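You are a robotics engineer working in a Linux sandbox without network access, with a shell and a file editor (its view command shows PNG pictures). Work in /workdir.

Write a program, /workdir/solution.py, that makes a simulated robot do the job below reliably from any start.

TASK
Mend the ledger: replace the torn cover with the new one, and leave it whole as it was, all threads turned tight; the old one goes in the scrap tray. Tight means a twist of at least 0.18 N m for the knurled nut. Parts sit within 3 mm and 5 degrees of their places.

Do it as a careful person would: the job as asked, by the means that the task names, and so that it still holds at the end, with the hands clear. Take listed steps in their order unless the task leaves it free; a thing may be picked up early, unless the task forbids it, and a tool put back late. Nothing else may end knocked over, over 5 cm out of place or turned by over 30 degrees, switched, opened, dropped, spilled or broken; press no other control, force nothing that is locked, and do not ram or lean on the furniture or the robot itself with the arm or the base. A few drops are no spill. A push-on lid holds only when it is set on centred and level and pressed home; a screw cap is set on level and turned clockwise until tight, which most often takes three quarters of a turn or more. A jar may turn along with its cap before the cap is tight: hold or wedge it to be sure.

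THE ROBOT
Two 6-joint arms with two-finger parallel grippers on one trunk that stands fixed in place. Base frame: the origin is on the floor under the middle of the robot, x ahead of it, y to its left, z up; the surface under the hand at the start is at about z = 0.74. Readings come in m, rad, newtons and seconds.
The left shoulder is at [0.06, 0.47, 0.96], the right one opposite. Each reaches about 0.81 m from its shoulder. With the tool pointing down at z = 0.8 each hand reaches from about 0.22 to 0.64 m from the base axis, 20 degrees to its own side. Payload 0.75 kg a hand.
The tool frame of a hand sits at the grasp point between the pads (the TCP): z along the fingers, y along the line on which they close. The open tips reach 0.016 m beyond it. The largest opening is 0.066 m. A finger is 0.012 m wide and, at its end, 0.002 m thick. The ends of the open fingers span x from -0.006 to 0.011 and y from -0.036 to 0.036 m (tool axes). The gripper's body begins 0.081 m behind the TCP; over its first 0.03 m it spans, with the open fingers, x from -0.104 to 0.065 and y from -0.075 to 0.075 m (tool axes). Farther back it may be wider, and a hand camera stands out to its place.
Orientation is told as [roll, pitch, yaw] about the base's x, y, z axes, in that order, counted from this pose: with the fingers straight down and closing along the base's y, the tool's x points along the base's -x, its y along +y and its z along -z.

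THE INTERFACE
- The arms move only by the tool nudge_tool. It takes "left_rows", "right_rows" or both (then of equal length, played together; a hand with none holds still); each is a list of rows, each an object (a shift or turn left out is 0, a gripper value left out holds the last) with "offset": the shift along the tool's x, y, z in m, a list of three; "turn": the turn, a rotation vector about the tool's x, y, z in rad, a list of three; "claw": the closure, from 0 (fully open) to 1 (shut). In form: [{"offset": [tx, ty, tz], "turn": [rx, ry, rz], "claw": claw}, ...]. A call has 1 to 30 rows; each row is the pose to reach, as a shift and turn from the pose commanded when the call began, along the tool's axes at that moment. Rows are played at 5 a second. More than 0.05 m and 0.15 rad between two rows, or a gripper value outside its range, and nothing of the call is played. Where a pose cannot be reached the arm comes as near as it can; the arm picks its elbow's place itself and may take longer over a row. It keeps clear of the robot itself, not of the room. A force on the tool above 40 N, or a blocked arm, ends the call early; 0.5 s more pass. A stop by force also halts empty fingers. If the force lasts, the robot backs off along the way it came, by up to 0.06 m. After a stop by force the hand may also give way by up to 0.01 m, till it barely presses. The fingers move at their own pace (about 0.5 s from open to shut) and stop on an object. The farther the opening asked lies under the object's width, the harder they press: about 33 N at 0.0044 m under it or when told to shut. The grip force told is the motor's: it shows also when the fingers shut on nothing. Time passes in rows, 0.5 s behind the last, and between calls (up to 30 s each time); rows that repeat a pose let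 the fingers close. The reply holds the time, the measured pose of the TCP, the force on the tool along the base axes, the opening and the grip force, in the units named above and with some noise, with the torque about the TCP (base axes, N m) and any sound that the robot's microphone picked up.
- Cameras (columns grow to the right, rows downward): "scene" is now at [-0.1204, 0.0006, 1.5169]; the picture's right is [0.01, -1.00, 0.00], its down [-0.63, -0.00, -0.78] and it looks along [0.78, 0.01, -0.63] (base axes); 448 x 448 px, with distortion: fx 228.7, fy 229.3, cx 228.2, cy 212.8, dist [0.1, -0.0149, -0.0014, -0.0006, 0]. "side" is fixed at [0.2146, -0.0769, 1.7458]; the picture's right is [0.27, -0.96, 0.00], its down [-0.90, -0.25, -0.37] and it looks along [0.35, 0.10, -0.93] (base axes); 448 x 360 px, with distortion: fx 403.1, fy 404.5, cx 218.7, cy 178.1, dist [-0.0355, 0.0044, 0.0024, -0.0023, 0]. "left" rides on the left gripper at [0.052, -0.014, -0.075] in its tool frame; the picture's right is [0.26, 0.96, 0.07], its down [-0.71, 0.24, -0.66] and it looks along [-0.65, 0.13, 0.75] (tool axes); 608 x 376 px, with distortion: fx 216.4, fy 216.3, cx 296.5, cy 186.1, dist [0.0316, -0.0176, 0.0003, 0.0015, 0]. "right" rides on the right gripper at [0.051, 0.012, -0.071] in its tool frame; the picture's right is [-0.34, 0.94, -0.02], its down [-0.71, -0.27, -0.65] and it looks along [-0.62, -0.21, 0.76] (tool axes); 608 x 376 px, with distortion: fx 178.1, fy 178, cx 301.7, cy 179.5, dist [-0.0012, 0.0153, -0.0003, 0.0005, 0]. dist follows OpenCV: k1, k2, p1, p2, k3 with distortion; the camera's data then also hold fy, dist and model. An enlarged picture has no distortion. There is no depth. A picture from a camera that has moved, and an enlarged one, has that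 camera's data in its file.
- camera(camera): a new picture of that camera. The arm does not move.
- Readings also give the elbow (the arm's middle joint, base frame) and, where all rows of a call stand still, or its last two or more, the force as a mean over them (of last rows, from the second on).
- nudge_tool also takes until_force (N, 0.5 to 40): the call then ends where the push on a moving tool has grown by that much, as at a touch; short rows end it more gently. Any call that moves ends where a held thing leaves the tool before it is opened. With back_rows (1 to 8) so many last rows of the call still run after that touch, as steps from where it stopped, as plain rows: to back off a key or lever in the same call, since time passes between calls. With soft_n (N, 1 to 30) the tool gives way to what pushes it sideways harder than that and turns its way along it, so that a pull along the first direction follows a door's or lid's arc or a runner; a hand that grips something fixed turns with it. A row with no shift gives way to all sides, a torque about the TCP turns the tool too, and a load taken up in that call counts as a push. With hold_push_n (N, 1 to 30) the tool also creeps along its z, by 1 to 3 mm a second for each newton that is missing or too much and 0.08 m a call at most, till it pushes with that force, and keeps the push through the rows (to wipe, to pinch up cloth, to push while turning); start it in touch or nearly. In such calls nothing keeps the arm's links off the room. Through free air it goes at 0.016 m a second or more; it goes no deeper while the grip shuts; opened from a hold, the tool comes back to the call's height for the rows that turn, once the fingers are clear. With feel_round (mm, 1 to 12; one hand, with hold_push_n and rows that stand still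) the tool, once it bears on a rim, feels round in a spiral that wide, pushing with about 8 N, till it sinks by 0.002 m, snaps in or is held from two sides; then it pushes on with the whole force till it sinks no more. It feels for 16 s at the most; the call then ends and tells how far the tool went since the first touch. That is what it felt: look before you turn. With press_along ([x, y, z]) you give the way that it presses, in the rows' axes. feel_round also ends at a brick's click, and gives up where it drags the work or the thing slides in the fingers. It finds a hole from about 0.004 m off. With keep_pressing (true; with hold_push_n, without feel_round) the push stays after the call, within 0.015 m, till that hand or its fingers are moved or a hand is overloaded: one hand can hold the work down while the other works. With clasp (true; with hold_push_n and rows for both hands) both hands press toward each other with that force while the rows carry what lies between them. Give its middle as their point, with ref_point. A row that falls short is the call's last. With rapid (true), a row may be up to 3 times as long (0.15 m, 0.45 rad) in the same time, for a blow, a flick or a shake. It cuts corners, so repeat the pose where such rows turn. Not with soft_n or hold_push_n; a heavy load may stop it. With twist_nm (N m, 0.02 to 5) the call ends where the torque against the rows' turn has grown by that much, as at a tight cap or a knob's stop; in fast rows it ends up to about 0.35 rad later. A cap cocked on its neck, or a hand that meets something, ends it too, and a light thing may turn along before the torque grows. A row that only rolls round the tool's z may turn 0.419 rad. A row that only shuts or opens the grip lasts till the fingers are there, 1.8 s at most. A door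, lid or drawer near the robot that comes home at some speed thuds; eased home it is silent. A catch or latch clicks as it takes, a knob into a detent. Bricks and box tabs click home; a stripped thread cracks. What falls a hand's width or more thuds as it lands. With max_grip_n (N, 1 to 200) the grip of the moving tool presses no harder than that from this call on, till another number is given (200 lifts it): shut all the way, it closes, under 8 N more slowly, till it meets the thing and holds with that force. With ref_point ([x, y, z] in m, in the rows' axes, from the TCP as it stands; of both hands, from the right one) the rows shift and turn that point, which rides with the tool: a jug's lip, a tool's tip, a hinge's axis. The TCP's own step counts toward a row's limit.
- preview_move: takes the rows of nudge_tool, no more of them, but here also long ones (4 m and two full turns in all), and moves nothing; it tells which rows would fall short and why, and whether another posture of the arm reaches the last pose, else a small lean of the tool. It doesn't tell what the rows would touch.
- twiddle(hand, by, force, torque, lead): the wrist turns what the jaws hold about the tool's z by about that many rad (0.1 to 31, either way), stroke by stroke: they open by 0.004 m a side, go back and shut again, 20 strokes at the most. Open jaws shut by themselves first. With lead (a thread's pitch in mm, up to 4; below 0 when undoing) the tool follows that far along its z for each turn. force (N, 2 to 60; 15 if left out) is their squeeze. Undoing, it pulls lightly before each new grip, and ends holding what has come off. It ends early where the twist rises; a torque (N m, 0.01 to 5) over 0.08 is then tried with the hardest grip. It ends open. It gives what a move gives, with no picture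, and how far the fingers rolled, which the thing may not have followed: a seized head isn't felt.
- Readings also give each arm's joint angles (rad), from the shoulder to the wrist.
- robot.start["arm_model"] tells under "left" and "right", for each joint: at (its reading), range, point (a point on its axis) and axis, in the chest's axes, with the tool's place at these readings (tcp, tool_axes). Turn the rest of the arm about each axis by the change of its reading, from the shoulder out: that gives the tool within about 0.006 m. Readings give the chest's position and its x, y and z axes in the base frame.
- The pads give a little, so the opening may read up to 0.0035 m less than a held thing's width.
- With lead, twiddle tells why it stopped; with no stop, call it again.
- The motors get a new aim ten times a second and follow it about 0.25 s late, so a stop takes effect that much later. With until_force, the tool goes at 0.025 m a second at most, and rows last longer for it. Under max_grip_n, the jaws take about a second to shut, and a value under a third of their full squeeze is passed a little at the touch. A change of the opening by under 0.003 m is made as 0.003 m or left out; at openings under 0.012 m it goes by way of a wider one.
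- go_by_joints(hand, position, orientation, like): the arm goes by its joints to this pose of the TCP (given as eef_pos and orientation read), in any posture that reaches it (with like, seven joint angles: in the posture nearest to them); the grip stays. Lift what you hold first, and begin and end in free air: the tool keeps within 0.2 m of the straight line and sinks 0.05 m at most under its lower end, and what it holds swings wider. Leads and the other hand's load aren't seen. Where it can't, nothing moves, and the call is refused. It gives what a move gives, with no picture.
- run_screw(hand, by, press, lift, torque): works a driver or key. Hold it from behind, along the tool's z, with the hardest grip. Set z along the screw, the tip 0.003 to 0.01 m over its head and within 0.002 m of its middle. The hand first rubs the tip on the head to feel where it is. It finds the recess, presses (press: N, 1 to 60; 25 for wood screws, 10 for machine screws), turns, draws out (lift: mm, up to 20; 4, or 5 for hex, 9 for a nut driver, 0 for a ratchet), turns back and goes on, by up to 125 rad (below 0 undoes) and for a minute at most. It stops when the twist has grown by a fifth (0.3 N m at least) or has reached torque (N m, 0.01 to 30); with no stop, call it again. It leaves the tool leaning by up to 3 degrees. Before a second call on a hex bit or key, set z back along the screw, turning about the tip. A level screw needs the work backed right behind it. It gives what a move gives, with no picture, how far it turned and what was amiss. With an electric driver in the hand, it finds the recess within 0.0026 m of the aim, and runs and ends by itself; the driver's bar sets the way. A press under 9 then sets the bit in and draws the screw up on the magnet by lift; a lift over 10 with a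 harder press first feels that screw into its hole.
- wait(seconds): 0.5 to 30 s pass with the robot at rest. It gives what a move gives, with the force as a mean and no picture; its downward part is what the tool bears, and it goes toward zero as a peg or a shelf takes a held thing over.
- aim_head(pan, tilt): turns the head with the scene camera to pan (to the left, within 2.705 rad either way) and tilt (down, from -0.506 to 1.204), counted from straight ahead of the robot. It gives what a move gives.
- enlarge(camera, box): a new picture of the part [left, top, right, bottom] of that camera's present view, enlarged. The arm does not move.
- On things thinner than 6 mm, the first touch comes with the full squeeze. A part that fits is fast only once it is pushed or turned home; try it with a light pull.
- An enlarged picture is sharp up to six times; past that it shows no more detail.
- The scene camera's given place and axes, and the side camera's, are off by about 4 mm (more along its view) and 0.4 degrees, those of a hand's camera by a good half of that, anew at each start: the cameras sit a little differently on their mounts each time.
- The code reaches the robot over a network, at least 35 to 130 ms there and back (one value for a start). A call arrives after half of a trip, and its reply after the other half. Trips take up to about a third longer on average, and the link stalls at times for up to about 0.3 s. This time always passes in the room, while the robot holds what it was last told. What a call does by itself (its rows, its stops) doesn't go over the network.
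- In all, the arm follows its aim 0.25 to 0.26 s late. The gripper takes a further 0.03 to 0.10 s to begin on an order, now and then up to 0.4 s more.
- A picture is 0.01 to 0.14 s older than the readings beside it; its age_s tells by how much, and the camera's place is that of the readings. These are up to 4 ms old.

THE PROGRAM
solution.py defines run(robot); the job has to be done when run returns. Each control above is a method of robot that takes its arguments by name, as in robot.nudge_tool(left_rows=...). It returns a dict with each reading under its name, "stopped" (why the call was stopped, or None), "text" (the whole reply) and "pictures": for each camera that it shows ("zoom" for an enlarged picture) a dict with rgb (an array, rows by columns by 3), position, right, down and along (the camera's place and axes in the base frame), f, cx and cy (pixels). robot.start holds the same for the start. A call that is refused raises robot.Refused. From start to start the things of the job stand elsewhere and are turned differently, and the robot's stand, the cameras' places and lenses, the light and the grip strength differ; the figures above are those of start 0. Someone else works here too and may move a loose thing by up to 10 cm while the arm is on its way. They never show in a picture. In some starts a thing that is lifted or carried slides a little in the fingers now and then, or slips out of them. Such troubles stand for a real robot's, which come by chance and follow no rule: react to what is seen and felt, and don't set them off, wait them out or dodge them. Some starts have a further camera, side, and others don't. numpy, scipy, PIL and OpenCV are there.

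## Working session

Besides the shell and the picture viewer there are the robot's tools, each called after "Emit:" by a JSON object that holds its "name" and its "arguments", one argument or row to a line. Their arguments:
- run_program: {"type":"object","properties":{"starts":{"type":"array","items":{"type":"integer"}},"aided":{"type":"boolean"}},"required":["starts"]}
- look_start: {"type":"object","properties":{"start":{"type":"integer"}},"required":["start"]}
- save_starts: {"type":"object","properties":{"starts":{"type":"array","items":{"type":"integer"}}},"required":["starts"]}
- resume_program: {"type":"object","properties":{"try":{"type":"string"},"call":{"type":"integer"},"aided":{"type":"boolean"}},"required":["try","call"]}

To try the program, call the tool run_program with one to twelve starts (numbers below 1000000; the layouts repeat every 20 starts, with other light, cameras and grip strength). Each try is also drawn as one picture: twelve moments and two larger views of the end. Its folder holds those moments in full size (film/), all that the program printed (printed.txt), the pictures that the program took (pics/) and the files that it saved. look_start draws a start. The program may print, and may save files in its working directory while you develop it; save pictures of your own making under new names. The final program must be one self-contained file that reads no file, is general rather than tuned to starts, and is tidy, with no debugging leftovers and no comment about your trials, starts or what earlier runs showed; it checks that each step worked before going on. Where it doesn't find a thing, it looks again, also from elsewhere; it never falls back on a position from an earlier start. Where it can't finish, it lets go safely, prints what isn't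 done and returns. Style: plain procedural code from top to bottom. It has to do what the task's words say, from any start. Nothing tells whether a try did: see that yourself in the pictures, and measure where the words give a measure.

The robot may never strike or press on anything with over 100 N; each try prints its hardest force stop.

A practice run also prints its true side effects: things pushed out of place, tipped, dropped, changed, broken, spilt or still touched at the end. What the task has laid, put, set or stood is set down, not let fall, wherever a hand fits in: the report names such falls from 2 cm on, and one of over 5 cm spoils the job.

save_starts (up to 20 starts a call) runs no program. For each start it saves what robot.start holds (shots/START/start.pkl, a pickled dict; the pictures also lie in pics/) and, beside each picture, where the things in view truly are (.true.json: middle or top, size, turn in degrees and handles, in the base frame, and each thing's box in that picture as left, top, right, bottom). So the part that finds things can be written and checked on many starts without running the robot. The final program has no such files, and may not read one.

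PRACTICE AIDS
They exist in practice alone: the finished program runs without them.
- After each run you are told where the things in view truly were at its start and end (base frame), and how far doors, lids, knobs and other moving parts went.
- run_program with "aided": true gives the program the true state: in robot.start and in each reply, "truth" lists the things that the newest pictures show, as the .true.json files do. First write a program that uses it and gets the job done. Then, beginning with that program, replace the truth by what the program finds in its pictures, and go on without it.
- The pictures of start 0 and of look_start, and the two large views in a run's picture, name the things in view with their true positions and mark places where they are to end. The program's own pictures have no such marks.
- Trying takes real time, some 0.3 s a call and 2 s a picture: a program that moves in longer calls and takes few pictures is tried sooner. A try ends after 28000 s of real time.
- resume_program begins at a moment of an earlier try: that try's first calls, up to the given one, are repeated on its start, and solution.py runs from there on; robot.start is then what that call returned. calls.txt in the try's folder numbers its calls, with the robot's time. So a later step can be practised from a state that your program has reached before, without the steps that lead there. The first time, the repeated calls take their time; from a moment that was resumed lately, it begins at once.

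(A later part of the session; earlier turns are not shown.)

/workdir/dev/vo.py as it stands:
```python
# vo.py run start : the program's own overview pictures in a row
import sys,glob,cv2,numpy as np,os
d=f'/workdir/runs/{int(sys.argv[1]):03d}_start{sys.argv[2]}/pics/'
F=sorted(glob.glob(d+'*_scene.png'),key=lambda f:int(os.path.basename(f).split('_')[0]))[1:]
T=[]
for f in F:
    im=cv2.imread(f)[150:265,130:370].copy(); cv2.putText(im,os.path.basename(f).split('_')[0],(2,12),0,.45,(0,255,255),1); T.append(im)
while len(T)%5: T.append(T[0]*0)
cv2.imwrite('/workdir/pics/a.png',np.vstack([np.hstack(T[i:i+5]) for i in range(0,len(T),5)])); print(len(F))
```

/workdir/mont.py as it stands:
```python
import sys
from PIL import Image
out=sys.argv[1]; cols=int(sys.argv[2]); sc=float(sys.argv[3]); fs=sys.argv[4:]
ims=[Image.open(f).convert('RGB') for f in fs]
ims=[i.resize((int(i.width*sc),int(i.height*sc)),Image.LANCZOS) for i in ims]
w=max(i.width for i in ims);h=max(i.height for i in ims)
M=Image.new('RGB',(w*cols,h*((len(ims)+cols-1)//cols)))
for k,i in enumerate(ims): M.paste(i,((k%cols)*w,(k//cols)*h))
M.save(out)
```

View /workdir/pics/a.png

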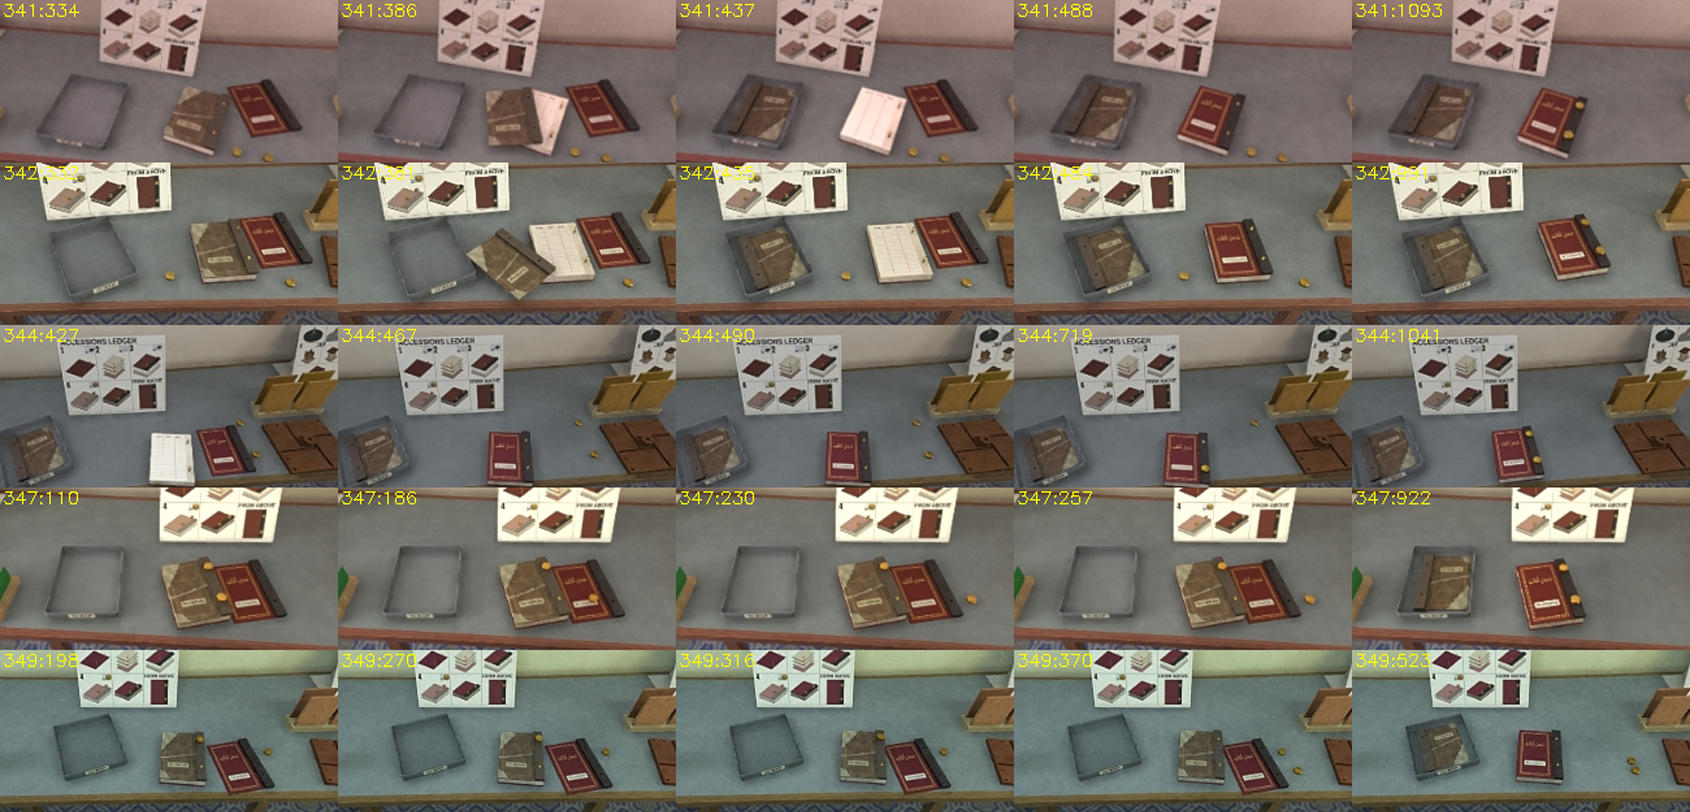

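Emit:
{"name": "run_program", "arguments": {
  "starts": [70410,81531,92652,13773,24894,35915,46036,57157,68278,79399]
}}

```text
start 70410: the program ran to its end; ended at 1322 s after 937 calls; force stops 0; side effects: none; picture: runs/065_start70410/film.png
truly, at the start (base frame, m): back board middle [0.497, -0.111, 0.767], turned -98.0 degrees; page section middle [0.497, -0.112, 0.748], turned -98.0 degrees; page section middle [0.497, -0.112, 0.757], turned -98.0 degrees; page section middle [0.497, -0.112, 0.765], turned -98.0 degrees; new cover middle [0.476, -0.186, 0.744], turned -111.0 degrees; knurled nut middle [0.429, -0.163, 0.793], turned 135.0 degrees; knurled nut middle [0.548, -0.179, 0.794], turned 121.0 degrees; torn cover middle [0.497, -0.111, 0.777], turned -98.0 degrees; scrap tray top [0.547, 0.135, 0.74], turned 172.0 degrees; partition middle [0.619, -0.55, 0.82], turned -87.0 degrees; partition middle [0.666, -0.547, 0.82], turned -87.0 degrees; scrap tray middle [0.547, 0.135, 0.755], turned 172.0 degrees; grooved shelf middle [0.464, -0.637, 0.755], turned -87.0 degrees; partition stand middle [0.647, -0.618, 0.749], turned -87.0 degrees; partition middle [0.627, -0.687, 0.82], turned -87.0 degrees
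truly, at the end (base frame, m): back board middle [0.495, -0.109, 0.763], turned -98.0 degrees; page section middle [0.495, -0.11, 0.744], turned -98.0 degrees; page section middle [0.495, -0.11, 0.753], turned -98.0 degrees; page section middle [0.495, -0.11, 0.761], turned -98.0 degrees; new cover middle [0.496, -0.109, 0.773], turned -98.0 degrees; knurled nut middle [0.428, -0.161, 0.788], turned -78.0 degrees; knurled nut middle [0.546, -0.178, 0.788], turned -98.0 degrees; torn cover middle [0.54, 0.141, 0.748], turned -8.0 degrees; scrap tray top [0.547, 0.135, 0.74], turned 172.0 degrees; guide card middle [0.357, 0.678, 0.79], turned -87.0 degrees; guide card middle [0.355, 0.714, 0.79], turned -87.0 degrees; guide card middle [0.353, 0.751, 0.79], turned -87.0 degrees; grooved shelf middle [0.464, -0.637, 0.755], turned -87.0 degrees; guide card middle [0.351, 0.788, 0.79], turned -87.0 degrees; guide stand middle [0.35, 0.789, 0.749], turned -87.0 degrees; guide card middle [0.348, 0.824, 0.79], turned -87.0 degrees

start 81531: the program ran to its end; ended at 1319 s after 967 calls; force stops 0; side effects: none; picture: runs/065_start81531/film.png
truly, at the start (base frame, m): back board middle [0.452, 0.029, 0.775], turned -85.0 degrees; page section middle [0.452, 0.027, 0.754], turned -85.0 degrees; page section middle [0.452, 0.027, 0.764], turned -85.0 degrees; new cover middle [0.461, -0.142, 0.754], turned -85.0 degrees; knurled nut middle [0.392, -0.043, 0.805], turned 179.0 degrees; knurled nut middle [0.523, -0.032, 0.803], turned -85.0 degrees; torn cover middle [0.452, 0.029, 0.787], turned -85.0 degrees; scrap tray top [0.553, 0.345, 0.75], turned -81.0 degrees; scrap tray middle [0.553, 0.345, 0.764], turned -81.0 degrees
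truly, at the end (base frame, m): back board middle [0.451, 0.03, 0.775], turned -85.0 degrees; page section middle [0.451, 0.029, 0.754], turned -85.0 degrees; page section middle [0.451, 0.029, 0.764], turned -85.0 degrees; page section middle [0.451, 0.029, 0.773], turned -85.0 degrees; new cover middle [0.451, 0.029, 0.787], turned -85.0 degrees; knurled nut middle [0.392, -0.043, 0.803], turned -51.0 degrees; knurled nut middle [0.523, -0.031, 0.803], turned 37.0 degrees; torn cover middle [0.553, 0.331, 0.758], turned 99.0 degrees; scrap tray top [0.553, 0.345, 0.75], turned -81.0 degrees; guide card middle [0.407, 0.589, 0.795], turned -94.0 degrees; guide card middle [0.409, 0.622, 0.795], turned -94.0 degrees; guide card middle [0.412, 0.656, 0.795], turned -94.0 degrees; guide card middle [0.414, 0.69, 0.795], turned -94.0 degrees; guide card middle [0.417, 0.724, 0.795], turned -94.0 degrees; partition middle [0.542, -0.641, 0.828], turned -91.0 degrees; guide stand middle [0.414, 0.691, 0.758], turned -94.0 degrees

start 92652: the program ran to its end; ended at 1478 s after 1036 calls; force stops 0; side effects: none; picture: runs/065_start92652/film.png
truly, at the start (base frame, m): back board middle [0.453, -0.012, 0.767], turned -103.0 degrees; page section middle [0.452, -0.013, 0.748], turned -103.0 degrees; page section middle [0.452, -0.013, 0.757], turned -103.0 degrees; page section middle [0.452, -0.013, 0.765], turned -103.0 degrees; new cover middle [0.408, -0.293, 0.748], turned -93.0 degrees; knurled nut middle [0.38, -0.057, 0.792], turned -103.0 degrees; knurled nut middle [0.497, -0.085, 0.793], turned -158.0 degrees; torn cover middle [0.453, -0.012, 0.777], turned -103.0 degrees; scrap tray top [0.511, 0.241, 0.744], turned -98.0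 degrees; scrap tray middle [0.511, 0.241, 0.759], turned -98.0 degrees
truly, at the end (base frame, m): back board middle [0.454, -0.014, 0.767], turned -103.0 degrees; page section middle [0.453, -0.015, 0.748], turned -102.0 degrees; page section middle [0.454, -0.015, 0.757], turned -102.0 degrees; page section middle [0.454, -0.015, 0.765], turned -102.0 degrees; new cover middle [0.454, -0.014, 0.777], turned -103.0 degrees; knurled nut middle [0.382, -0.059, 0.792], turned -69.0 degrees; knurled nut middle [0.499, -0.086, 0.792], turned -136.0 degrees; torn cover middle [0.509, 0.239, 0.752], turned 82.0 degrees; scrap tray top [0.511, 0.241, 0.744], turned -98.0 degrees; guide card middle [0.382, 0.578, 0.797], turned -93.0 degrees; guide card middle [0.384, 0.617, 0.797], turned -93.0 degrees; guide card middle [0.386, 0.656, 0.797], turned -93.0 degrees; guide card middle [0.388, 0.695, 0.797], turned -93.0 degrees; guide card middle [0.39, 0.734, 0.797], turned -93.0 degrees; guide stand middle [0.388, 0.695, 0.754], turned -93.0 degrees; partition middle [0.513, -0.668, 0.823], turned -93.0 degrees
Setback: the right hand was stopped: stopped in row 6 (right hand): the held thing left the tool; the commanded pose is now the measured one

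start 13773: the program ran to its end; ended at 1211 s after 899 calls; force stops 0; side effects: none; picture: runs/065_start13773/film.png
truly, at the start (base frame, m): back board middle [0.421, -0.034, 0.772], turned -76.0 degrees; page section middle [0.422, -0.035, 0.752], turned -76.0 degrees; page section middle [0.422, -0.035, 0.761], turned -76.0 degrees; page section middle [0.422, -0.035, 0.77], turned -76.0 degrees; new cover middle [0.56, -0.306, 0.752], turned -76.0 degrees; knurled nut middle [0.376, -0.11, 0.798], turned -76.0 degrees; knurled nut middle [0.497, -0.081, 0.799], turned 78.0 degrees; torn cover middle [0.421, -0.034, 0.783], turned -76.0 degrees; scrap tray top [0.407, 0.254, 0.747], turned -88.0 degrees; scrap tray middle [0.407, 0.254, 0.76], turned -88.0 degrees; leaflet middle [0.73, 0.048, 0.873], turned -87.0 degrees
truly, at the end (base frame, m): back board middle [0.424, -0.035, 0.772], turned -77.0 degrees; page section middle [0.423, -0.036, 0.752], turned -77.0 degrees; page section middle [0.423, -0.036, 0.761], turned -77.0 degrees; page section middle [0.423, -0.036, 0.77], turned -77.0 degrees; new cover middle [0.424, -0.036, 0.783], turned -77.0 degrees; knurled nut middle [0.378, -0.111, 0.798], turned 155.0 degrees; knurled nut middle [0.499, -0.083, 0.798], turned -53.0 degrees; torn cover middle [0.409, 0.249, 0.755], turned 93.0 degrees; scrap tray top [0.407, 0.253, 0.747], turned -88.0 degrees; guide card middle [0.289, 0.517, 0.793], turned -115.0 degrees; guide card middle [0.304, 0.547, 0.793], turned -115.0 degrees; guide card middle [0.318, 0.577, 0.793], turned -115.0 degrees; guide card middle [0.332, 0.607, 0.793], turned -115.0 degrees; guide card middle [0.346, 0.638, 0.793], turned -115.0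 degrees; guide stand middle [0.332, 0.608, 0.756], turned -115.0 degrees; guide card middle [0.36, 0.668, 0.793], turned -115.0 degrees

start 24894: the program ran to its end; ended at 1361 s after 1015 calls; force stops 0; side effects: none; picture: runs/065_start24894/film.png
truly, at the start (base frame, m): back board middle [0.423, -0.015, 0.779], turned -103.0 degrees; page section middle [0.423, -0.016, 0.76], turned -103.0 degrees; page section middle [0.423, -0.016, 0.769], turned -103.0 degrees; page section middle [0.423, -0.016, 0.777], turned -103.0 degrees; new cover middle [0.457, -0.093, 0.756], turned -92.0 degrees; knurled nut middle [0.353, -0.059, 0.805], turned 12.0 degrees; knurled nut middle [0.466, -0.085, 0.803], turned -103.0 degrees; torn cover middle [0.423, -0.015, 0.789], turned -103.0 degrees; scrap tray top [0.554, 0.241, 0.753], turned -112.0 degrees; scrap tray middle [0.554, 0.241, 0.767], turned -112.0 degrees
truly, at the end (base frame, m): back board middle [0.412, -0.031, 0.775], turned -109.0 degrees; page section middle [0.412, -0.031, 0.757], turned -109.0 degrees; page section middle [0.412, -0.031, 0.765], turned -109.0 degrees; page section middle [0.411, -0.031, 0.774], turned -109.0 degrees; new cover middle [0.413, -0.03, 0.785], turned -109.0 degrees; knurled nut middle [0.338, -0.067, 0.8], turned 112.0 degrees; knurled nut middle [0.447, -0.105, 0.8], turned 19.0 degrees; torn cover middle [0.55, 0.231, 0.76], turned 68.0 degrees; scrap tray top [0.554, 0.241, 0.753], turned -112.0 degrees; grooved shelf middle [0.424, -0.646, 0.769], turned -95.0 degrees; guide card middle [0.502, 0.645, 0.802], turned -94.0 degrees; guide card middle [0.505, 0.681, 0.802], turned -94.0 degrees; guide card middle [0.507, 0.717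, 0.802], turned -94.0 degrees; partition middle [0.598, -0.612, 0.832], turned -94.0 degrees; guide card middle [0.51, 0.753, 0.802], turned -94.0 degrees; guide card middle [0.513, 0.789, 0.802], turned -94.0 degrees

start 35915: the program ran to its end; ended at 1395 s after 1035 calls; force stops 0; side effects: none; picture: runs/065_start35915/film.png
truly, at the start (base frame, m): back board middle [0.467, -0.163, 0.76], turned -142.0 degrees; page section middle [0.465, -0.165, 0.741], turned -142.0 degrees; page section middle [0.465, -0.164, 0.75], turned -142.0 degrees; page section middle [0.465, -0.164, 0.758], turned -142.0 degrees; new cover middle [0.446, -0.294, 0.738], turned -104.0 degrees; knurled nut middle [0.383, -0.154, 0.785], turned 51.0 degrees; knurled nut middle [0.456, -0.246, 0.786], turned -142.0 degrees; torn cover middle [0.467, -0.163, 0.77], turned -142.0 degrees; scrap tray top [0.525, 0.177, 0.735], turned -102.0 degrees; scrap tray middle [0.525, 0.177, 0.748], turned -102.0 degrees; partition middle [0.531, -0.655, 0.814], turned -96.0 degrees; partition middle [0.577, -0.66, 0.814], turned -96.0 degrees; grooved shelf middle [0.363, -0.714, 0.75], turned -96.0 degrees
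truly, at the end (base frame, m): back board middle [0.452, -0.171, 0.757], turned -146.0 degrees; page section middle [0.45, -0.171, 0.738], turned -146.0 degrees; page section middle [0.45, -0.171, 0.747], turned -146.0 degrees; page section middle [0.45, -0.171, 0.755], turned -146.0 degrees; new cover middle [0.452, -0.171, 0.767], turned -146.0 degrees; knurled nut middle [0.369, -0.156, 0.782], turned -45.0 degrees; knurled nut middle [0.435, -0.254, 0.782], turned 113.0 degrees; torn cover middle [0.524, 0.177, 0.742], turned 78.0 degrees; scrap tray top [0.525, 0.177, 0.735], turned -102.0 degrees; guide card middle [0.464, 0.609, 0.781], turned -96.0 degrees; guide card middle [0.467, 0.643, 0.781], turned -96.0 degrees; guide card middle [0.471, 0.677, 0.781], turned -96.0 degrees; partition middle [0.531, -0.655, 0.814], turned -96.0 degrees; grooved shelf middle [0.363, -0.714, 0.75], turned -96.0 degrees; guide card middle [0.474, 0.711, 0.781], turned -96.0 degrees; guide card middle [0.478, 0.745, 0.781], turned -96.0 degrees
Setback: the right hand was stopped: stopped in row 7 (right hand): the held thing left the tool; the commanded pose is now the measured one
Setback: the first nut isn't where it should be

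start 46036: the program ran to its end; ended at 1118 s after 788 calls; force stops 0; side effects: none; picture: runs/065_start46036/film.png
truly, at the start (base frame, m): back board middle [0.449, -0.043, 0.778], turned -105.0 degrees; page section middle [0.449, -0.045, 0.757], turned -105.0 degrees; page section middle [0.449, -0.045, 0.767], turned -105.0 degrees; page section middle [0.449, -0.045, 0.776], turned -105.0 degrees; new cover middle [0.456, -0.226, 0.754], turned -84.0 degrees; knurled nut middle [0.368, -0.09, 0.807], turned -105.0 degrees; knurled nut middle [0.495, -0.124, 0.808], turned 59.0 degrees; torn cover middle [0.449, -0.043, 0.789], turned -105.0 degrees; scrap tray top [0.449, 0.289, 0.75], turned -98.0 degrees; scrap tray middle [0.449, 0.289, 0.764], turned -98.0 degrees; guide card middle [0.353, 0.508, 0.8], turned -63.0 degrees
truly, at the end (base frame, m): back board middle [0.444, -0.055, 0.776], turned -107.0 degrees; page section middle [0.443, -0.057, 0.755], turned -107.0 degrees; page section middle [0.443, -0.057, 0.764], turned -107.0 degrees; page section middle [0.443, -0.057, 0.774], turned -107.0 degrees; new cover middle [0.444, -0.056, 0.787], turned -107.0 degrees; knurled nut middle [0.362, -0.1, 0.804], turned 174.0 degrees; knurled nut middle [0.488, -0.138, 0.804], turned -16.0 degrees; torn cover middle [0.448, 0.282, 0.759], turned 82.0 degrees; scrap tray top [0.449, 0.289, 0.75], turned -98.0 degrees; guide card middle [0.319, 0.574, 0.8], turned -63.0 degrees; guide card middle [0.336, 0.541, 0.8], turned -63.0 degrees; guide card middle [0.303, 0.607, 0.8], turned -63.0 degrees; guide card middle [0.353, 0.508, 0.8], turned -63.0 degrees; guide card middle [0.286, 0.64, 0.8], turned -63.0 degrees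; guide card middle [0.27, 0.673, 0.8], turned -63.0 degrees; guide stand middle [0.302, 0.608, 0.759], turned -63.0 degrees

start 57157: the program ran to its end; ended at 1326 s after 922 calls; force stops 0; side effects: none; picture: runs/065_start57157/film.png
truly, at the start (base frame, m): back board middle [0.515, -0.082, 0.765], turned -97.0 degrees; page section middle [0.515, -0.084, 0.746], turned -97.0 degrees; page section middle [0.515, -0.084, 0.755], turned -97.0 degrees; page section middle [0.515, -0.084, 0.764], turned -97.0 degrees; new cover middle [0.612, -0.277, 0.745], turned -67.0 degrees; knurled nut middle [0.445, -0.137, 0.793], turned -38.0 degrees; knurled nut middle [0.569, -0.153, 0.792], turned -97.0 degrees; torn cover middle [0.515, -0.082, 0.776], turned -97.0 degrees; scrap tray top [0.518, 0.233, 0.741], turned -61.0 degrees; scrap tray middle [0.518, 0.233, 0.755], turned -61.0 degrees
truly, at the end (base frame, m): back board middle [0.517, -0.085, 0.765], turned -97.0 degrees; page section middle [0.516, -0.086, 0.746], turned -97.0 degrees; page section middle [0.516, -0.086, 0.755], turned -97.0 degrees; page section middle [0.516, -0.086, 0.764], turned -97.0 degrees; new cover middle [0.517, -0.085, 0.776], turned -97.0 degrees; knurled nut middle [0.447, -0.14, 0.792], turned -22.0 degrees; knurled nut middle [0.571, -0.156, 0.792], turned -60.0 degrees; torn cover middle [0.522, 0.22, 0.749], turned 119.0 degrees; scrap tray top [0.518, 0.233, 0.741], turned -61.0 degrees; guide card middle [0.424, 0.595, 0.787], turned -90.0 degrees; guide card middle [0.424, 0.629, 0.787], turned -90.0 degrees; guide card middle [0.424, 0.662, 0.787], turned -90.0 degrees; guide card middle [0.424, 0.696, 0.787], turned -90.0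 degrees; guide card middle [0.424, 0.73, 0.787], turned -90.0 degrees; guide stand middle [0.424, 0.697, 0.749], turned -90.0 degrees; guide card middle [0.424, 0.764, 0.787], turned -90.0 degrees

start 68278: the program ran to its end; ended at 1371 s after 980 calls; force stops 0; side effects: none; picture: runs/065_start68278/film.png
truly, at the start (base frame, m): back board middle [0.478, -0.204, 0.763], turned -116.0 degrees; page section middle [0.477, -0.206, 0.744], turned -116.0 degrees; page section middle [0.477, -0.205, 0.753], turned -116.0 degrees; page section middle [0.477, -0.205, 0.762], turned -116.0 degrees; new cover middle [0.51, -0.333, 0.74], turned -120.0 degrees; knurled nut middle [0.395, -0.233, 0.792], turned -116.0 degrees; knurled nut middle [0.507, -0.286, 0.793], turned 131.0 degrees; torn cover middle [0.478, -0.203, 0.774], turned -116.0 degrees; scrap tray top [0.465, 0.159, 0.736], turned -119.0 degrees; scrap tray middle [0.465, 0.159, 0.749], turned -119.0 degrees; partition middle [0.474, -0.743, 0.815], turned -96.0 degrees; partition middle [0.519, -0.748, 0.815], turned -96.0 degrees
truly, at the end (base frame, m): back board middle [0.468, -0.212, 0.76], turned -120.0 degrees; page section middle [0.466, -0.213, 0.74], turned -119.0 degrees; page section middle [0.466, -0.213, 0.749], turned -119.0 degrees; page section middle [0.466, -0.213, 0.758], turned -119.0 degrees; new cover middle [0.468, -0.213, 0.771], turned -119.0 degrees; knurled nut middle [0.383, -0.237, 0.786], turned 154.0 degrees; knurled nut middle [0.491, -0.298, 0.786], turned 53.0 degrees; torn cover middle [0.461, 0.156, 0.744], turned 61.0 degrees; scrap tray top [0.465, 0.159, 0.736], turned -119.0 degrees; guide card middle [0.402, 0.512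, 0.787], turned -96.0 degrees; guide card middle [0.406, 0.549, 0.787], turned -96.0 degrees; guide card middle [0.409, 0.586, 0.787], turned -96.0 degrees; guide card middle [0.413, 0.624, 0.787], turned -96.0 degrees; guide card middle [0.417, 0.661, 0.787], turned -96.0 degrees; guide stand middle [0.413, 0.625, 0.745], turned -96.0 degrees; guide card middle [0.42, 0.698, 0.787], turned -96.0 degrees

start 79399: the program ran to its end; ended at 1228 s after 838 calls; force stops 0; side effects: none; picture: runs/065_start79399/film.png
truly, at the start (base frame, m): back board middle [0.423, 0.062, 0.772], turned -93.0 degrees; page section middle [0.423, 0.061, 0.752], turned -93.0 degrees; page section middle [0.423, 0.061, 0.761], turned -93.0 degrees; page section middle [0.423, 0.061, 0.77], turned -93.0 degrees; new cover middle [0.58, -0.249, 0.752], turned -83.0 degrees; knurled nut middle [0.358, 0.004, 0.8], turned 123.0 degrees; knurled nut middle [0.481, -0.004, 0.799], turned -169.0 degrees; torn cover middle [0.423, 0.062, 0.783], turned -93.0 degrees; scrap tray top [0.481, 0.324, 0.748], turned -84.0 degrees; scrap tray middle [0.481, 0.324, 0.76], turned -84.0 degrees; guide card middle [0.464, 0.591, 0.8], turned -102.0 degrees; guide card middle [0.472, 0.628, 0.8], turned -102.0 degrees; leaflet middle [0.793, 0.073, 0.875], turned -103.0 degrees
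truly, at the end (base frame, m): back board middle [0.423, 0.06, 0.772], turned -93.0 degrees; page section middle [0.423, 0.059, 0.752], turned -93.0 degrees; page section middle [0.423, 0.059, 0.761], turned -93.0 degrees; page section middle [0.423, 0.059, 0.77], turned -93.0 degrees; new cover middle [0.424, 0.06, 0.783], turned -93.0 degrees; knurled nut middle [0.359, 0.0, 0.798], turned -111.0 degrees; knurled nut middle [0.482, -0.006, 0.798], turned -53.0 degrees; torn cover middle [0.485, 0.321, 0.756], turned 96.0 degrees; scrap tray top [0.481, 0.324, 0.748], turned -84.0 degrees; guide card middle [0.464, 0.591, 0.8], turned -102.0 degrees; guide card middle [0.472, 0.628, 0.8], turned -102.0 degrees; partition middle [0.534, -0.617, 0.827], turned -95.0 degrees; guide card middle [0.48, 0.665, 0.8], turned -102.0 degrees; grooved shelf middle [0.356, -0.696, 0.765], turned -107.0 degrees; guide card middle [0.488, 0.702, 0.8], turned -102.0 degrees; partition middle [0.58, -0.621, 0.827], turned -95.0 degrees
```

Emit:
{"name": "run_program", "arguments": {
  "starts": [604120,715241,826362,937483,148504,259625,360746,471867,582988,693009]
}}

```text
start 604120: the program ran to its end; ended at 1321 s after 961 calls; force stops 1, the hardest at 40 N; side effects: none; picture: runs/066_start604120/film.png
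truly, at the start (base frame, m): back board middle [0.547, -0.125, 0.772], turned -79.0 degrees; page section middle [0.547, -0.127, 0.751], turned -79.0 degrees; page section middle [0.547, -0.126, 0.76], turned -79.0 degrees; page section middle [0.547, -0.126, 0.77], turned -79.0 degrees; new cover middle [0.577, -0.276, 0.748], turned -85.0 degrees; knurled nut middle [0.495, -0.201, 0.801], turned -79.0 degrees; knurled nut middle [0.623, -0.177, 0.802], turned -144.0 degrees; torn cover middle [0.547, -0.124, 0.783], turned -79.0 degrees; scrap tray top [0.544, 0.266, 0.743], turned -95.0 degrees; partition middle [0.657, -0.697, 0.825], turned -90.0 degrees
truly, at the end (base frame, m): back board middle [0.55, -0.126, 0.769], turned -79.0 degrees; page section middle [0.55, -0.128, 0.749], turned -79.0 degrees; page section middle [0.55, -0.127, 0.758], turned -79.0 degrees; page section middle [0.55, -0.127, 0.767], turned -79.0 degrees; new cover middle [0.549, -0.127, 0.781], turned -79.0 degrees; knurled nut middle [0.499, -0.204, 0.797], turned -113.0 degrees; knurled nut middle [0.627, -0.179, 0.797], turned -176.0 degrees; torn cover middle [0.542, 0.252, 0.752], turned 85.0 degrees; scrap tray top [0.544, 0.266, 0.743], turned -95.0 degrees; guide card middle [0.465, 0.54, 0.795], turned -90.0 degrees; guide card middle [0.465, 0.578, 0.795], turned -90.0 degrees; guide card middle [0.465, 0.615, 0.795], turned -90.0 degrees; guide card middle [0.465, 0.653, 0.795], turned -90.0 degrees; guide card middle [0.465, 0.69, 0.795], turned -90.0 degrees; guide stand middle [0.465, 0.654, 0.753], turned -90.0 degrees; guide card middle [0.465, 0.728, 0.795], turned -90.0 degrees
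Setback: the right hand was stopped: stopped in row 3 (right hand): the force on the tool passed its limit at 40 N (the readings are from after the stop); the commanded pose is now the measured one

start 715241: the program ran to its end; ended at 1431 s after 1013 calls; force stops 0; side effects: none; picture: runs/066_start715241/film.png
truly, at the start (base frame, m): back board middle [0.448, -0.148, 0.781], turned -113.0 degrees; page section middle [0.448, -0.15, 0.76], turned -113.0 degrees; page section middle [0.448, -0.15, 0.77], turned -113.0 degrees; page section middle [0.448, -0.149, 0.779], turned -113.0 degrees; new cover middle [0.499, -0.337, 0.757], turned -84.0 degrees; knurled nut middle [0.361, -0.184, 0.812], turned -163.0 degrees; knurled nut middle [0.483, -0.236, 0.813], turned 130.0 degrees; torn cover middle [0.448, -0.148, 0.793], turned -113.0 degrees; scrap tray top [0.491, 0.244, 0.752], turned -102.0 degrees; scrap tray middle [0.491, 0.244, 0.766], turned -102.0 degrees
truly, at the end (base frame, m): back board middle [0.439, -0.154, 0.779], turned -115.0 degrees; page section middle [0.439, -0.156, 0.758], turned -115.0 degrees; page section middle [0.439, -0.156, 0.767], turned -115.0 degrees; page section middle [0.438, -0.155, 0.777], turned -115.0 degrees; new cover middle [0.438, -0.155, 0.79], turned -115.0 degrees; knurled nut middle [0.351, -0.188, 0.807], turned 127.0 degrees; knurled nut middle [0.471, -0.244, 0.807], turned 76.0 degrees; torn cover middle [0.49, 0.237, 0.761], turned 78.0 degrees; scrap tray top [0.491, 0.244, 0.752], turned -102.0 degrees; guide card middle [0.426, 0.557, 0.798], turned -96.0 degrees; guide card middle [0.43, 0.591, 0.798], turned -96.0 degrees; guide card middle [0.433, 0.624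, 0.798], turned -96.0 degrees; guide card middle [0.437, 0.657, 0.798], turned -96.0 degrees; guide card middle [0.441, 0.69, 0.798], turned -96.0 degrees; partition middle [0.477, -0.712, 0.831], turned -96.0 degrees; guide stand middle [0.437, 0.658, 0.761], turned -96.0 degrees

start 826362: the program ran to its end; ended at 1221 s after 907 calls; force stops 0; side effects: none; picture: runs/066_start826362/film.png
truly, at the start (base frame, m): back board middle [0.519, -0.246, 0.779], turned -79.0 degrees; page section middle [0.519, -0.248, 0.759], turned -79.0 degrees; page section middle [0.519, -0.248, 0.769], turned -79.0 degrees; page section middle [0.519, -0.248, 0.778], turned -79.0 degrees; new cover middle [0.616, -0.31, 0.755], turned -102.0 degrees; knurled nut middle [0.469, -0.321, 0.806], turned -79.0 degrees; knurled nut middle [0.593, -0.297, 0.807], turned 30.0 degrees; torn cover middle [0.519, -0.246, 0.79], turned -79.0 degrees; scrap tray top [0.484, 0.165, 0.751], turned -66.0 degrees; scrap tray middle [0.484, 0.165, 0.765], turned -66.0 degrees
truly, at the end (base frame, m): back board middle [0.499, -0.26, 0.775], turned -91.0 degrees; page section middle [0.499, -0.261, 0.755], turned -91.0 degrees; page section middle [0.499, -0.261, 0.764], turned -91.0 degrees; page section middle [0.499, -0.261, 0.774], turned -91.0 degrees; new cover middle [0.501, -0.26, 0.786], turned -91.0 degrees; knurled nut middle [0.435, -0.323, 0.802], turned -119.0 degrees; knurled nut middle [0.561, -0.325, 0.802], turned 6.0 degrees; torn cover middle [0.489, 0.151, 0.759], turned 114.0 degrees; scrap tray top [0.484, 0.165, 0.751], turned -66.0 degrees; guide card middle [0.405, 0.602, 0.796], turned -89.0 degrees; guide card middle [0.404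, 0.636, 0.796], turned -89.0 degrees; guide card middle [0.403, 0.669, 0.796], turned -89.0 degrees; guide card middle [0.403, 0.702, 0.796], turned -89.0 degrees; guide card middle [0.402, 0.736, 0.796], turned -89.0 degrees; guide stand middle [0.403, 0.704, 0.759], turned -89.0 degrees; guide card middle [0.401, 0.769, 0.796], turned -89.0 degrees

start 937483: the program ran to its end; ended at 1431 s after 1009 calls; force stops 0; side effects: none; picture: runs/066_start937483/film.png
truly, at the start (base frame, m): back board middle [0.493, -0.123, 0.775], turned -76.0 degrees; page section middle [0.494, -0.125, 0.754], turned -76.0 degrees; page section middle [0.494, -0.125, 0.763], turned -76.0 degrees; page section middle [0.494, -0.125, 0.773], turned -76.0 degrees; new cover middle [0.497, -0.22, 0.749], turned -69.0 degrees; knurled nut middle [0.446, -0.203, 0.802], turned -76.0 degrees; knurled nut middle [0.573, -0.172, 0.802], turned -76.0 degrees; torn cover middle [0.493, -0.123, 0.786], turned -76.0 degrees; scrap tray top [0.462, 0.215, 0.745], turned -71.0 degrees; scrap tray middle [0.462, 0.215, 0.758], turned -71.0 degrees; partition middle [0.661, -0.637, 0.825], turned -84.0 degrees; partition middle [0.708, -0.631, 0.825], turned -84.0 degrees
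truly, at the end (base frame, m): back board middle [0.495, -0.121, 0.771], turned -76.0 degrees; page section middle [0.496, -0.123, 0.75], turned -76.0 degrees; page section middle [0.496, -0.123, 0.759], turned -76.0 degrees; page section middle [0.496, -0.123, 0.769], turned -76.0 degrees; new cover middle [0.494, -0.122, 0.782], turned -76.0 degrees; knurled nut middle [0.447, -0.201, 0.798], turned 90.0 degrees; knurled nut middle [0.574, -0.17, 0.798], turned 153.0 degrees; torn cover middle [0.465, 0.204, 0.753], turned 109.0 degrees; scrap tray top [0.462, 0.215, 0.745], turned -71.0 degrees; guide card middle [0.332, 0.578, 0.794], turned -84.0 degrees; guide card middle [0.328, 0.613, 0.794], turned -84.0 degrees; guide card middle [0.324, 0.649, 0.794], turned -84.0 degrees; guide card middle [0.32, 0.684, 0.794], turned -84.0 degrees; guide card middle [0.316, 0.72, 0.794], turned -84.0 degrees; guide stand middle [0.32, 0.686, 0.754], turned -84.0 degrees; guide card middle [0.312, 0.756, 0.794], turned -84.0 degrees
Setback: the first nut isn't where it should be

start 148504: the program ran to its end; ended at 1603 s after 1187 calls; force stops 0; side effects: none; picture: runs/066_start148504/film.png
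truly, at the start (base frame, m): back board middle [0.414, -0.066, 0.775], turned -82.0 degrees; page section middle [0.415, -0.067, 0.756], turned -82.0 degrees; page section middle [0.415, -0.067, 0.765], turned -82.0 degrees; new cover middle [0.452, -0.14, 0.751], turned -73.0 degrees; knurled nut middle [0.362, -0.135, 0.803], turned -74.0 degrees; knurled nut middle [0.483, -0.119, 0.803], turned -148.0 degrees; torn cover middle [0.414, -0.066, 0.786], turned -82.0 degrees; scrap tray top [0.434, 0.426, 0.748], turned -62.0 degrees; scrap tray middle [0.434, 0.426, 0.762], turned -62.0 degrees
truly, at the end (base frame, m): back board middle [0.416, -0.065, 0.771], turned -83.0 degrees; page section middle [0.417, -0.067, 0.752], turned -82.0 degrees; page section middle [0.417, -0.067, 0.761], turned -83.0 degrees; page section middle [0.417, -0.067, 0.77], turned -83.0 degrees; new cover middle [0.416, -0.065, 0.782], turned -83.0 degrees; knurled nut middle [0.363, -0.135, 0.797], turned 19.0 degrees; knurled nut middle [0.485, -0.119, 0.797], turned 27.0 degrees; torn cover middle [0.437, 0.417, 0.756], turned 119.0 degrees; scrap tray top [0.434, 0.426, 0.748], turned -62.0 degrees; guide card middle [0.32, 0.692, 0.795], turned -84.0 degrees; guide card middle [0.316, 0.726, 0.795], turned -84.0 degrees; scrap tray middle [0.434, 0.426, 0.762], turned -62.0 degrees; grooved shelf middle [0.469, -0.602, 0.764], turned -82.0 degrees; guide card middle [0.313, 0.761, 0.795], turned -84.0 degrees; guide card middle [0.309, 0.795, 0.795], turned -84.0 degrees; guide stand middle [0.309, 0.797, 0.756], turned -84.0 degrees
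Setback: the right hand was stopped: stopped in row 10 (right hand): the held thing left the tool; the commanded pose is now the measured one
Setback: the right hand was stopped: stopped in row 9 (right hand): the held thing left the tool; the commanded pose is now the measured one

start 259625: the program ran to its end; ended at 1377 s after 962 calls; force stops 0; side effects: none; picture: runs/066_start259625/film.png
truly, at the start (base frame, m): back board middle [0.462, -0.11, 0.765], turned -84.0 degrees; page section middle [0.462, -0.111, 0.744], turned -84.0 degrees; page section middle [0.462, -0.111, 0.754], turned -84.0 degrees; new cover middle [0.495, -0.151, 0.74], turned -89.0 degrees; knurled nut middle [0.405, -0.181, 0.794], turned 179.0 degrees; knurled nut middle [0.532, -0.168, 0.792], turned -84.0 degrees; torn cover middle [0.462, -0.11, 0.776], turned -84.0 degrees; scrap tray top [0.462, 0.22, 0.736], turned -72.0 degrees; scrap tray middle [0.462, 0.22, 0.75], turned -72.0 degrees
truly, at the end (base frame, m): back board middle [0.464, -0.11, 0.761], turned -84.0 degrees; page section middle [0.464, -0.111, 0.74], turned -84.0 degrees; page section middle [0.464, -0.111, 0.75], turned -84.0 degrees; page section middle [0.464, -0.111, 0.759], turned -84.0 degrees; new cover middle [0.463, -0.111, 0.772], turned -84.0 degrees; knurled nut middle [0.407, -0.182, 0.788], turned 133.0 degrees; knurled nut middle [0.535, -0.168, 0.788], turned -36.0 degrees; torn cover middle [0.463, 0.211, 0.744], turned 109.0 degrees; scrap tray top [0.462, 0.22, 0.736], turned -72.0 degrees; guide card middle [0.356, 0.624, 0.786], turned -84.0 degrees; guide card middle [0.352, 0.661, 0.786], turned -84.0 degrees; guide card middle [0.348, 0.698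, 0.786], turned -84.0 degrees; guide card middle [0.345, 0.734, 0.786], turned -84.0 degrees; guide card middle [0.341, 0.771, 0.786], turned -84.0 degrees; guide stand middle [0.345, 0.736, 0.745], turned -84.0 degrees; guide card middle [0.337, 0.808, 0.786], turned -84.0 degrees
Setback: the second nut isn't where it should be

start 360746: the program ran to its end; ended at 1365 s after 973 calls; force stops 0; side effects: none; picture: runs/066_start360746/film.png
truly, at the start (base frame, m): back board middle [0.437, -0.03, 0.778], turned -74.0 degrees; page section middle [0.438, -0.032, 0.758], turned -74.0 degrees; page section middle [0.438, -0.032, 0.767], turned -74.0 degrees; new cover middle [0.434, -0.175, 0.755], turned -75.0 degrees; knurled nut middle [0.395, -0.107, 0.807], turned -34.0 degrees; knurled nut middle [0.514, -0.073, 0.806], turned 74.0 degrees; torn cover middle [0.437, -0.03, 0.789], turned -74.0 degrees; scrap tray top [0.567, 0.321, 0.751], turned -100.0 degrees; scrap tray middle [0.567, 0.321, 0.764], turned -100.0 degrees
truly, at the end (base frame, m): back board middle [0.439, -0.034, 0.776], turned -74.0 degrees; page section middle [0.439, -0.035, 0.756], turned -74.0 degrees; page section middle [0.439, -0.035, 0.765], turned -74.0 degrees; page section middle [0.439, -0.035, 0.774], turned -74.0 degrees; new cover middle [0.44, -0.034, 0.786], turned -74.0 degrees; knurled nut middle [0.397, -0.112, 0.802], turned -101.0 degrees; knurled nut middle [0.516, -0.078, 0.802], turned 11.0 degrees; torn cover middle [0.569, 0.314, 0.759], turned 81.0 degrees; scrap tray top [0.567, 0.321, 0.751], turned -100.0 degrees; guide card middle [0.445, 0.643, 0.804], turned -95.0 degrees; guide card middle [0.448, 0.682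, 0.804], turned -95.0 degrees; partition middle [0.527, -0.61, 0.829], turned -95.0 degrees; grooved shelf middle [0.352, -0.702, 0.768], turned -102.0 degrees; guide card middle [0.451, 0.721, 0.804], turned -95.0 degrees; partition middle [0.572, -0.615, 0.829], turned -95.0 degrees; guide card middle [0.455, 0.759, 0.804], turned -95.0 degrees
Setback: the right hand was stopped: stopped in row 11 (right hand): the held thing left the tool; the commanded pose is now the measured one
Setback: the right hand was stopped: stopped in row 17 (right hand): the held thing left the tool; the commanded pose is now the measured one

start 471867: the program ran to its end; ended at 1215 s after 854 calls; force stops 0; side effects: none; picture: runs/066_start471867/film.png
truly, at the start (base frame, m): back board middle [0.436, -0.129, 0.759], turned -78.0 degrees; page section middle [0.437, -0.13, 0.739], turned -78.0 degrees; page section middle [0.437, -0.13, 0.748], turned -78.0 degrees; new cover middle [0.456, -0.306, 0.738], turned -80.0 degrees; knurled nut middle [0.387, -0.205, 0.787], turned -146.0 degrees; knurled nut middle [0.512, -0.179, 0.786], turned 20.0 degrees; torn cover middle [0.436, -0.129, 0.77], turned -78.0 degrees; scrap tray top [0.489, 0.217, 0.734], turned -89.0 degrees; scrap tray middle [0.489, 0.217, 0.746], turned -89.0 degrees
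truly, at the end (base frame, m): back board middle [0.434, -0.133, 0.759], turned -81.0 degrees; page section middle [0.434, -0.135, 0.739], turned -81.0 degrees; page section middle [0.434, -0.135, 0.748], turned -81.0 degrees; page section middle [0.434, -0.135, 0.757], turned -81.0 degrees; new cover middle [0.433, -0.133, 0.77], turned -81.0 degrees; knurled nut middle [0.381, -0.207, 0.786], turned -170.0 degrees; knurled nut middle [0.507, -0.187, 0.786], turned 7.0 degrees; torn cover middle [0.491, 0.201, 0.742], turned 91.0 degrees; scrap tray top [0.489, 0.217, 0.734], turned -89.0 degrees; guide card middle [0.416, 0.504, 0.786], turned -93.0 degrees; guide card middle [0.418, 0.542, 0.786], turned -93.0 degrees; guide card middle [0.414, 0.466, 0.786], turned -93.0 degrees; guide card middle [0.421, 0.58, 0.786], turned -93.0 degrees; guide card middle [0.423, 0.618, 0.786], turned -93.0 degrees; guide card middle [0.425, 0.656, 0.786], turned -93.0 degrees; guide stand middle [0.421, 0.58, 0.744], turned -93.0 degrees

start 582988: the program ran to its end; ended at 1197 s after 866 calls; force stops 0; side effects: none; picture: runs/066_start582988/film.png
truly, at the start (base frame, m): back board middle [0.427, -0.06, 0.763], turned -82.0 degrees; page section middle [0.428, -0.062, 0.743], turned -82.0 degrees; page section middle [0.428, -0.062, 0.752], turned -82.0 degrees; new cover middle [0.532, -0.136, 0.739], turned -73.0 degrees; knurled nut middle [0.372, -0.134, 0.793], turned -82.0 degrees; knurled nut middle [0.502, -0.115, 0.794], turned 54.0 degrees; torn cover middle [0.427, -0.059, 0.775], turned -82.0 degrees; scrap tray top [0.417, 0.276, 0.734], turned -77.0 degrees; scrap tray middle [0.417, 0.276, 0.746], turned -77.0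 degrees
truly, at the end (base frame, m): back board middle [0.429, -0.063, 0.76], turned -82.0 degrees; page section middle [0.43, -0.065, 0.739], turned -82.0 degrees; page section middle [0.43, -0.064, 0.748], turned -82.0 degrees; page section middle [0.43, -0.063, 0.758], turned -82.0 degrees; new cover middle [0.43, -0.062, 0.771], turned -82.0 degrees; knurled nut middle [0.374, -0.138, 0.787], turned 91.0 degrees; knurled nut middle [0.503, -0.119, 0.787], turned -154.0 degrees; torn cover middle [0.421, 0.264, 0.742], turned 104.0 degrees; scrap tray top [0.417, 0.276, 0.734], turned -77.0 degrees; guide card middle [0.305, 0.67, 0.783], turned -87.0 degrees; guide card middle [0.303, 0.706, 0.783], turned -87.0 degrees; guide card middle [0.301, 0.742, 0.783], turned -87.0 degrees; grooved shelf middle [0.416, -0.647, 0.751], turned -87.0 degrees; guide card middle [0.299, 0.777, 0.783], turned -87.0 degrees; partition middle [0.573, -0.565, 0.812], turned -87.0 degrees; guide stand middle [0.299, 0.779, 0.743], turned -87.0 degrees

start 693009: the program ran to its end; ended at 869 s after 645 calls; force stops 0; side effects: ar nut0 on the floor; picture: runs/066_start693009/film.png
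truly, at the start (base frame, m): back board middle [0.47, -0.127, 0.763], turned -96.0 degrees; page section middle [0.47, -0.128, 0.744], turned -96.0 degrees; page section middle [0.47, -0.128, 0.753], turned -96.0 degrees; page section middle [0.47, -0.128, 0.761], turned -96.0 degrees; new cover middle [0.444, -0.33, 0.743], turned -79.0 degrees; knurled nut middle [0.403, -0.183, 0.789], turned -96.0 degrees; knurled nut middle [0.525, -0.195, 0.789], turned -96.0 degrees; torn cover middle [0.47, -0.127, 0.774], turned -96.0 degrees; scrap tray top [0.535, 0.224, 0.739], turned -70.0 degrees; scrap tray middle [0.535, 0.224, 0.752], turned -70.0 degrees; partition middle [0.628, -0.638, 0.818], turned -89.0 degrees; partition middle [0.674, -0.636, 0.818], turned -89.0 degrees
truly, at the end (base frame, m): 
Setback: the right hand was stopped: stopped in row 9 (right hand): the held thing left the tool; the commanded pose is now the measured one
Setback: the fingers don't have the first nut
Setback: the fingers don't have the first nut
Setback: the fingers don't have the first nut
Setback: the fingers don't have the first nut
Setback: the fingers don't have the first nut
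Setback: the fingers don't have the first nut
Setback: the fingers don't have the first nut
Setback: the fingers don't have the first nut
Not done: taking the first nut off, taking the second nut off, scrapping the torn cover, fitting the new cover, screwing the first nut tight, screwing the second nut tight, retightening the first nut, retightening the second nut, putting the ledger back in its place
```

```bash
cd /workdir/dev; python vo.py 66 693009; ls ../runs/066_start693009/pics | grep png | sed 's/.png//' | sort -n | tr '\n' ' ' | cut -c1-6000
```

```text
19
000_left 000_right 000_scene 000_side 004_scene 005_zoom 006_zoom 007_zoom 008_zoom 012_right 015_right 019_right 022_right 026_right 029_right 033_right 036_right 040_right 043_right 047_right 052_scene 053_zoom 054_zoom 055_zoom 059_left 062_left 066_left 069_left 073_left 076_left 080_left 083_left 087_left 091_left 094_left 099_scene 100_zoom 101_zoom 102_zoom 103_zoom 104_zoom 109_scene 110_zoom 111_zoom 112_zoom 113_zoom 114_zoom 120_right 122_zoom 132_zoom 138_zoom 143_zoom 148_zoom 153_zoom 160_zoom 165_zoom 170_zoom 175_zoom 188_scene 189_zoom 190_zoom 191_zoom 192_zoom 193_zoom 198_zoom 204_zoom 209_zoom 215_scene 216_zoom 217_zoom 218_zoom 219_zoom 220_zoom 225_zoom 231_zoom 236_zoom 242_scene 243_zoom 244_zoom 245_zoom 246_zoom 247_zoom 252_zoom 257_zoom 263_zoom 283_scene 284_zoom 285_zoom 286_zoom 287_zoom 288_zoom 293_zoom 298_zoom 304_zoom 309_scene 310_zoom 311_zoom 312_zoom 313_zoom 314_zoom 319_zoom 324_zoom 330_zoom 335_scene 336_zoom 337_zoom 338_zoom 339_zoom 340_zoom 345_zoom 350_zoom 355_zoom 361_scene 362_zoom 363_zoom 364_zoom 365_zoom 366_zoom 371_zoom 376_zoom 381_zoom 387_scene 388_zoom 389_zoom 390_zoom 391_zoom 392_zoom 397_zoom 401_zoom 406_zoom 412_scene 413_zoom 414_zoom 415_zoom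 416_zoom 417_zoom 422_zoom 427_zoom 432_zoom 451_scene 452_zoom 453_zoom 454_zoom 455_zoom 456_zoom 461_zoom 466_zoom 471_zoom 490_scene 491_zoom 492_zoom 493_zoom 494_zoom 495_zoom 496_zoom 497_zoom 498_zoom 503_zoom 508_zoom 513_zoom 532_scene 533_zoom 534_zoom 535_zoom 536_zoom 537_zoom 542_zoom 547_zoom 552_zoom 571_scene 572_zoom 573_zoom 574_zoom 575_zoom 576_zoom 581_zoom 586_zoom 591_zoom 610_scene 611_zoom 612_zoom 613_zoom 614_zoom 615_zoom 620_zoom 625_zoom 630_zoom 649_scene 650_zoom 651_zoom 652_zoom 653_zoom 654_zoom 659_zoom 664_zoom 669_zoom 
```

View /workdir/pics/a.png

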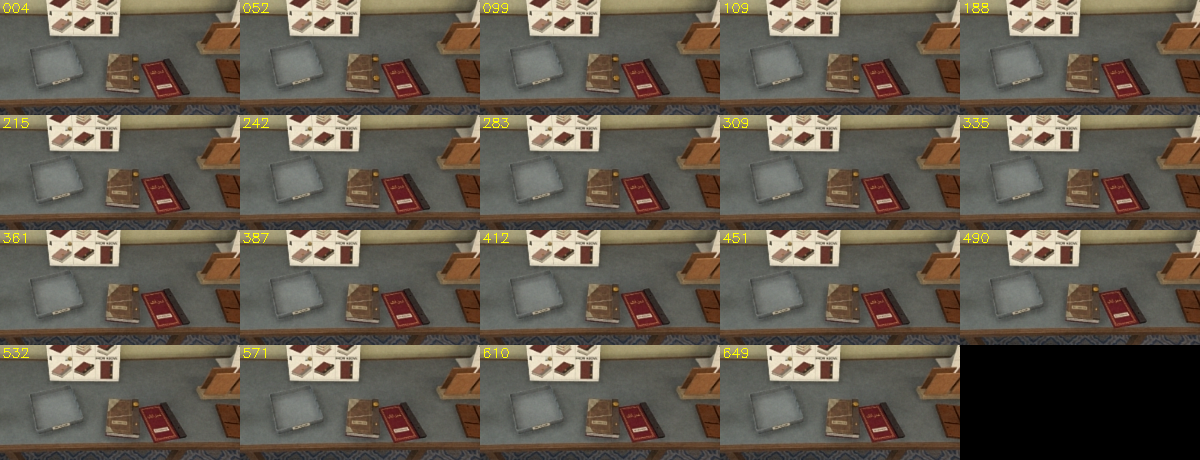

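```bash
cd /workdir; P=runs/066_start693009/pics; python mont.py pics/a.png 4 0.6 $P/175_zoom.png $P/189_zoom.png $P/198_zoom.png $P/225_zoom.png $P/252_zoom.png $P/257_zoom.png $P/263_zoom.png $P/422_zoom.png $P/427_zoom.png $P/508_zoom.png $P/586_zoom.png $P/664_zoom.png; sed -n 165,185p runs/066_start693009/calls.txt
```

```text
165 222.3 s enlarge
166 222.9 s enlarge
167 225.1 s nudge_tool
168 227.2 s go_by_joints
169 228.4 s nudge_tool
170 229.5 s wait
171 229.6 s enlarge
172 230.8 s nudge_tool
173 232.9 s go_by_joints
174 234.1 s nudge_tool
175 235.2 s wait
176 235.3 s enlarge
177 236.5 s nudge_tool
178 238.6 s go_by_joints
179 239.8 s nudge_tool
180 240.9 s wait
181 241.0 s enlarge
182 246.6 s go_by_joints
183 247.8 s nudge_tool
184 249.9 s go_by_joints
185 251.1 s aim_head
```

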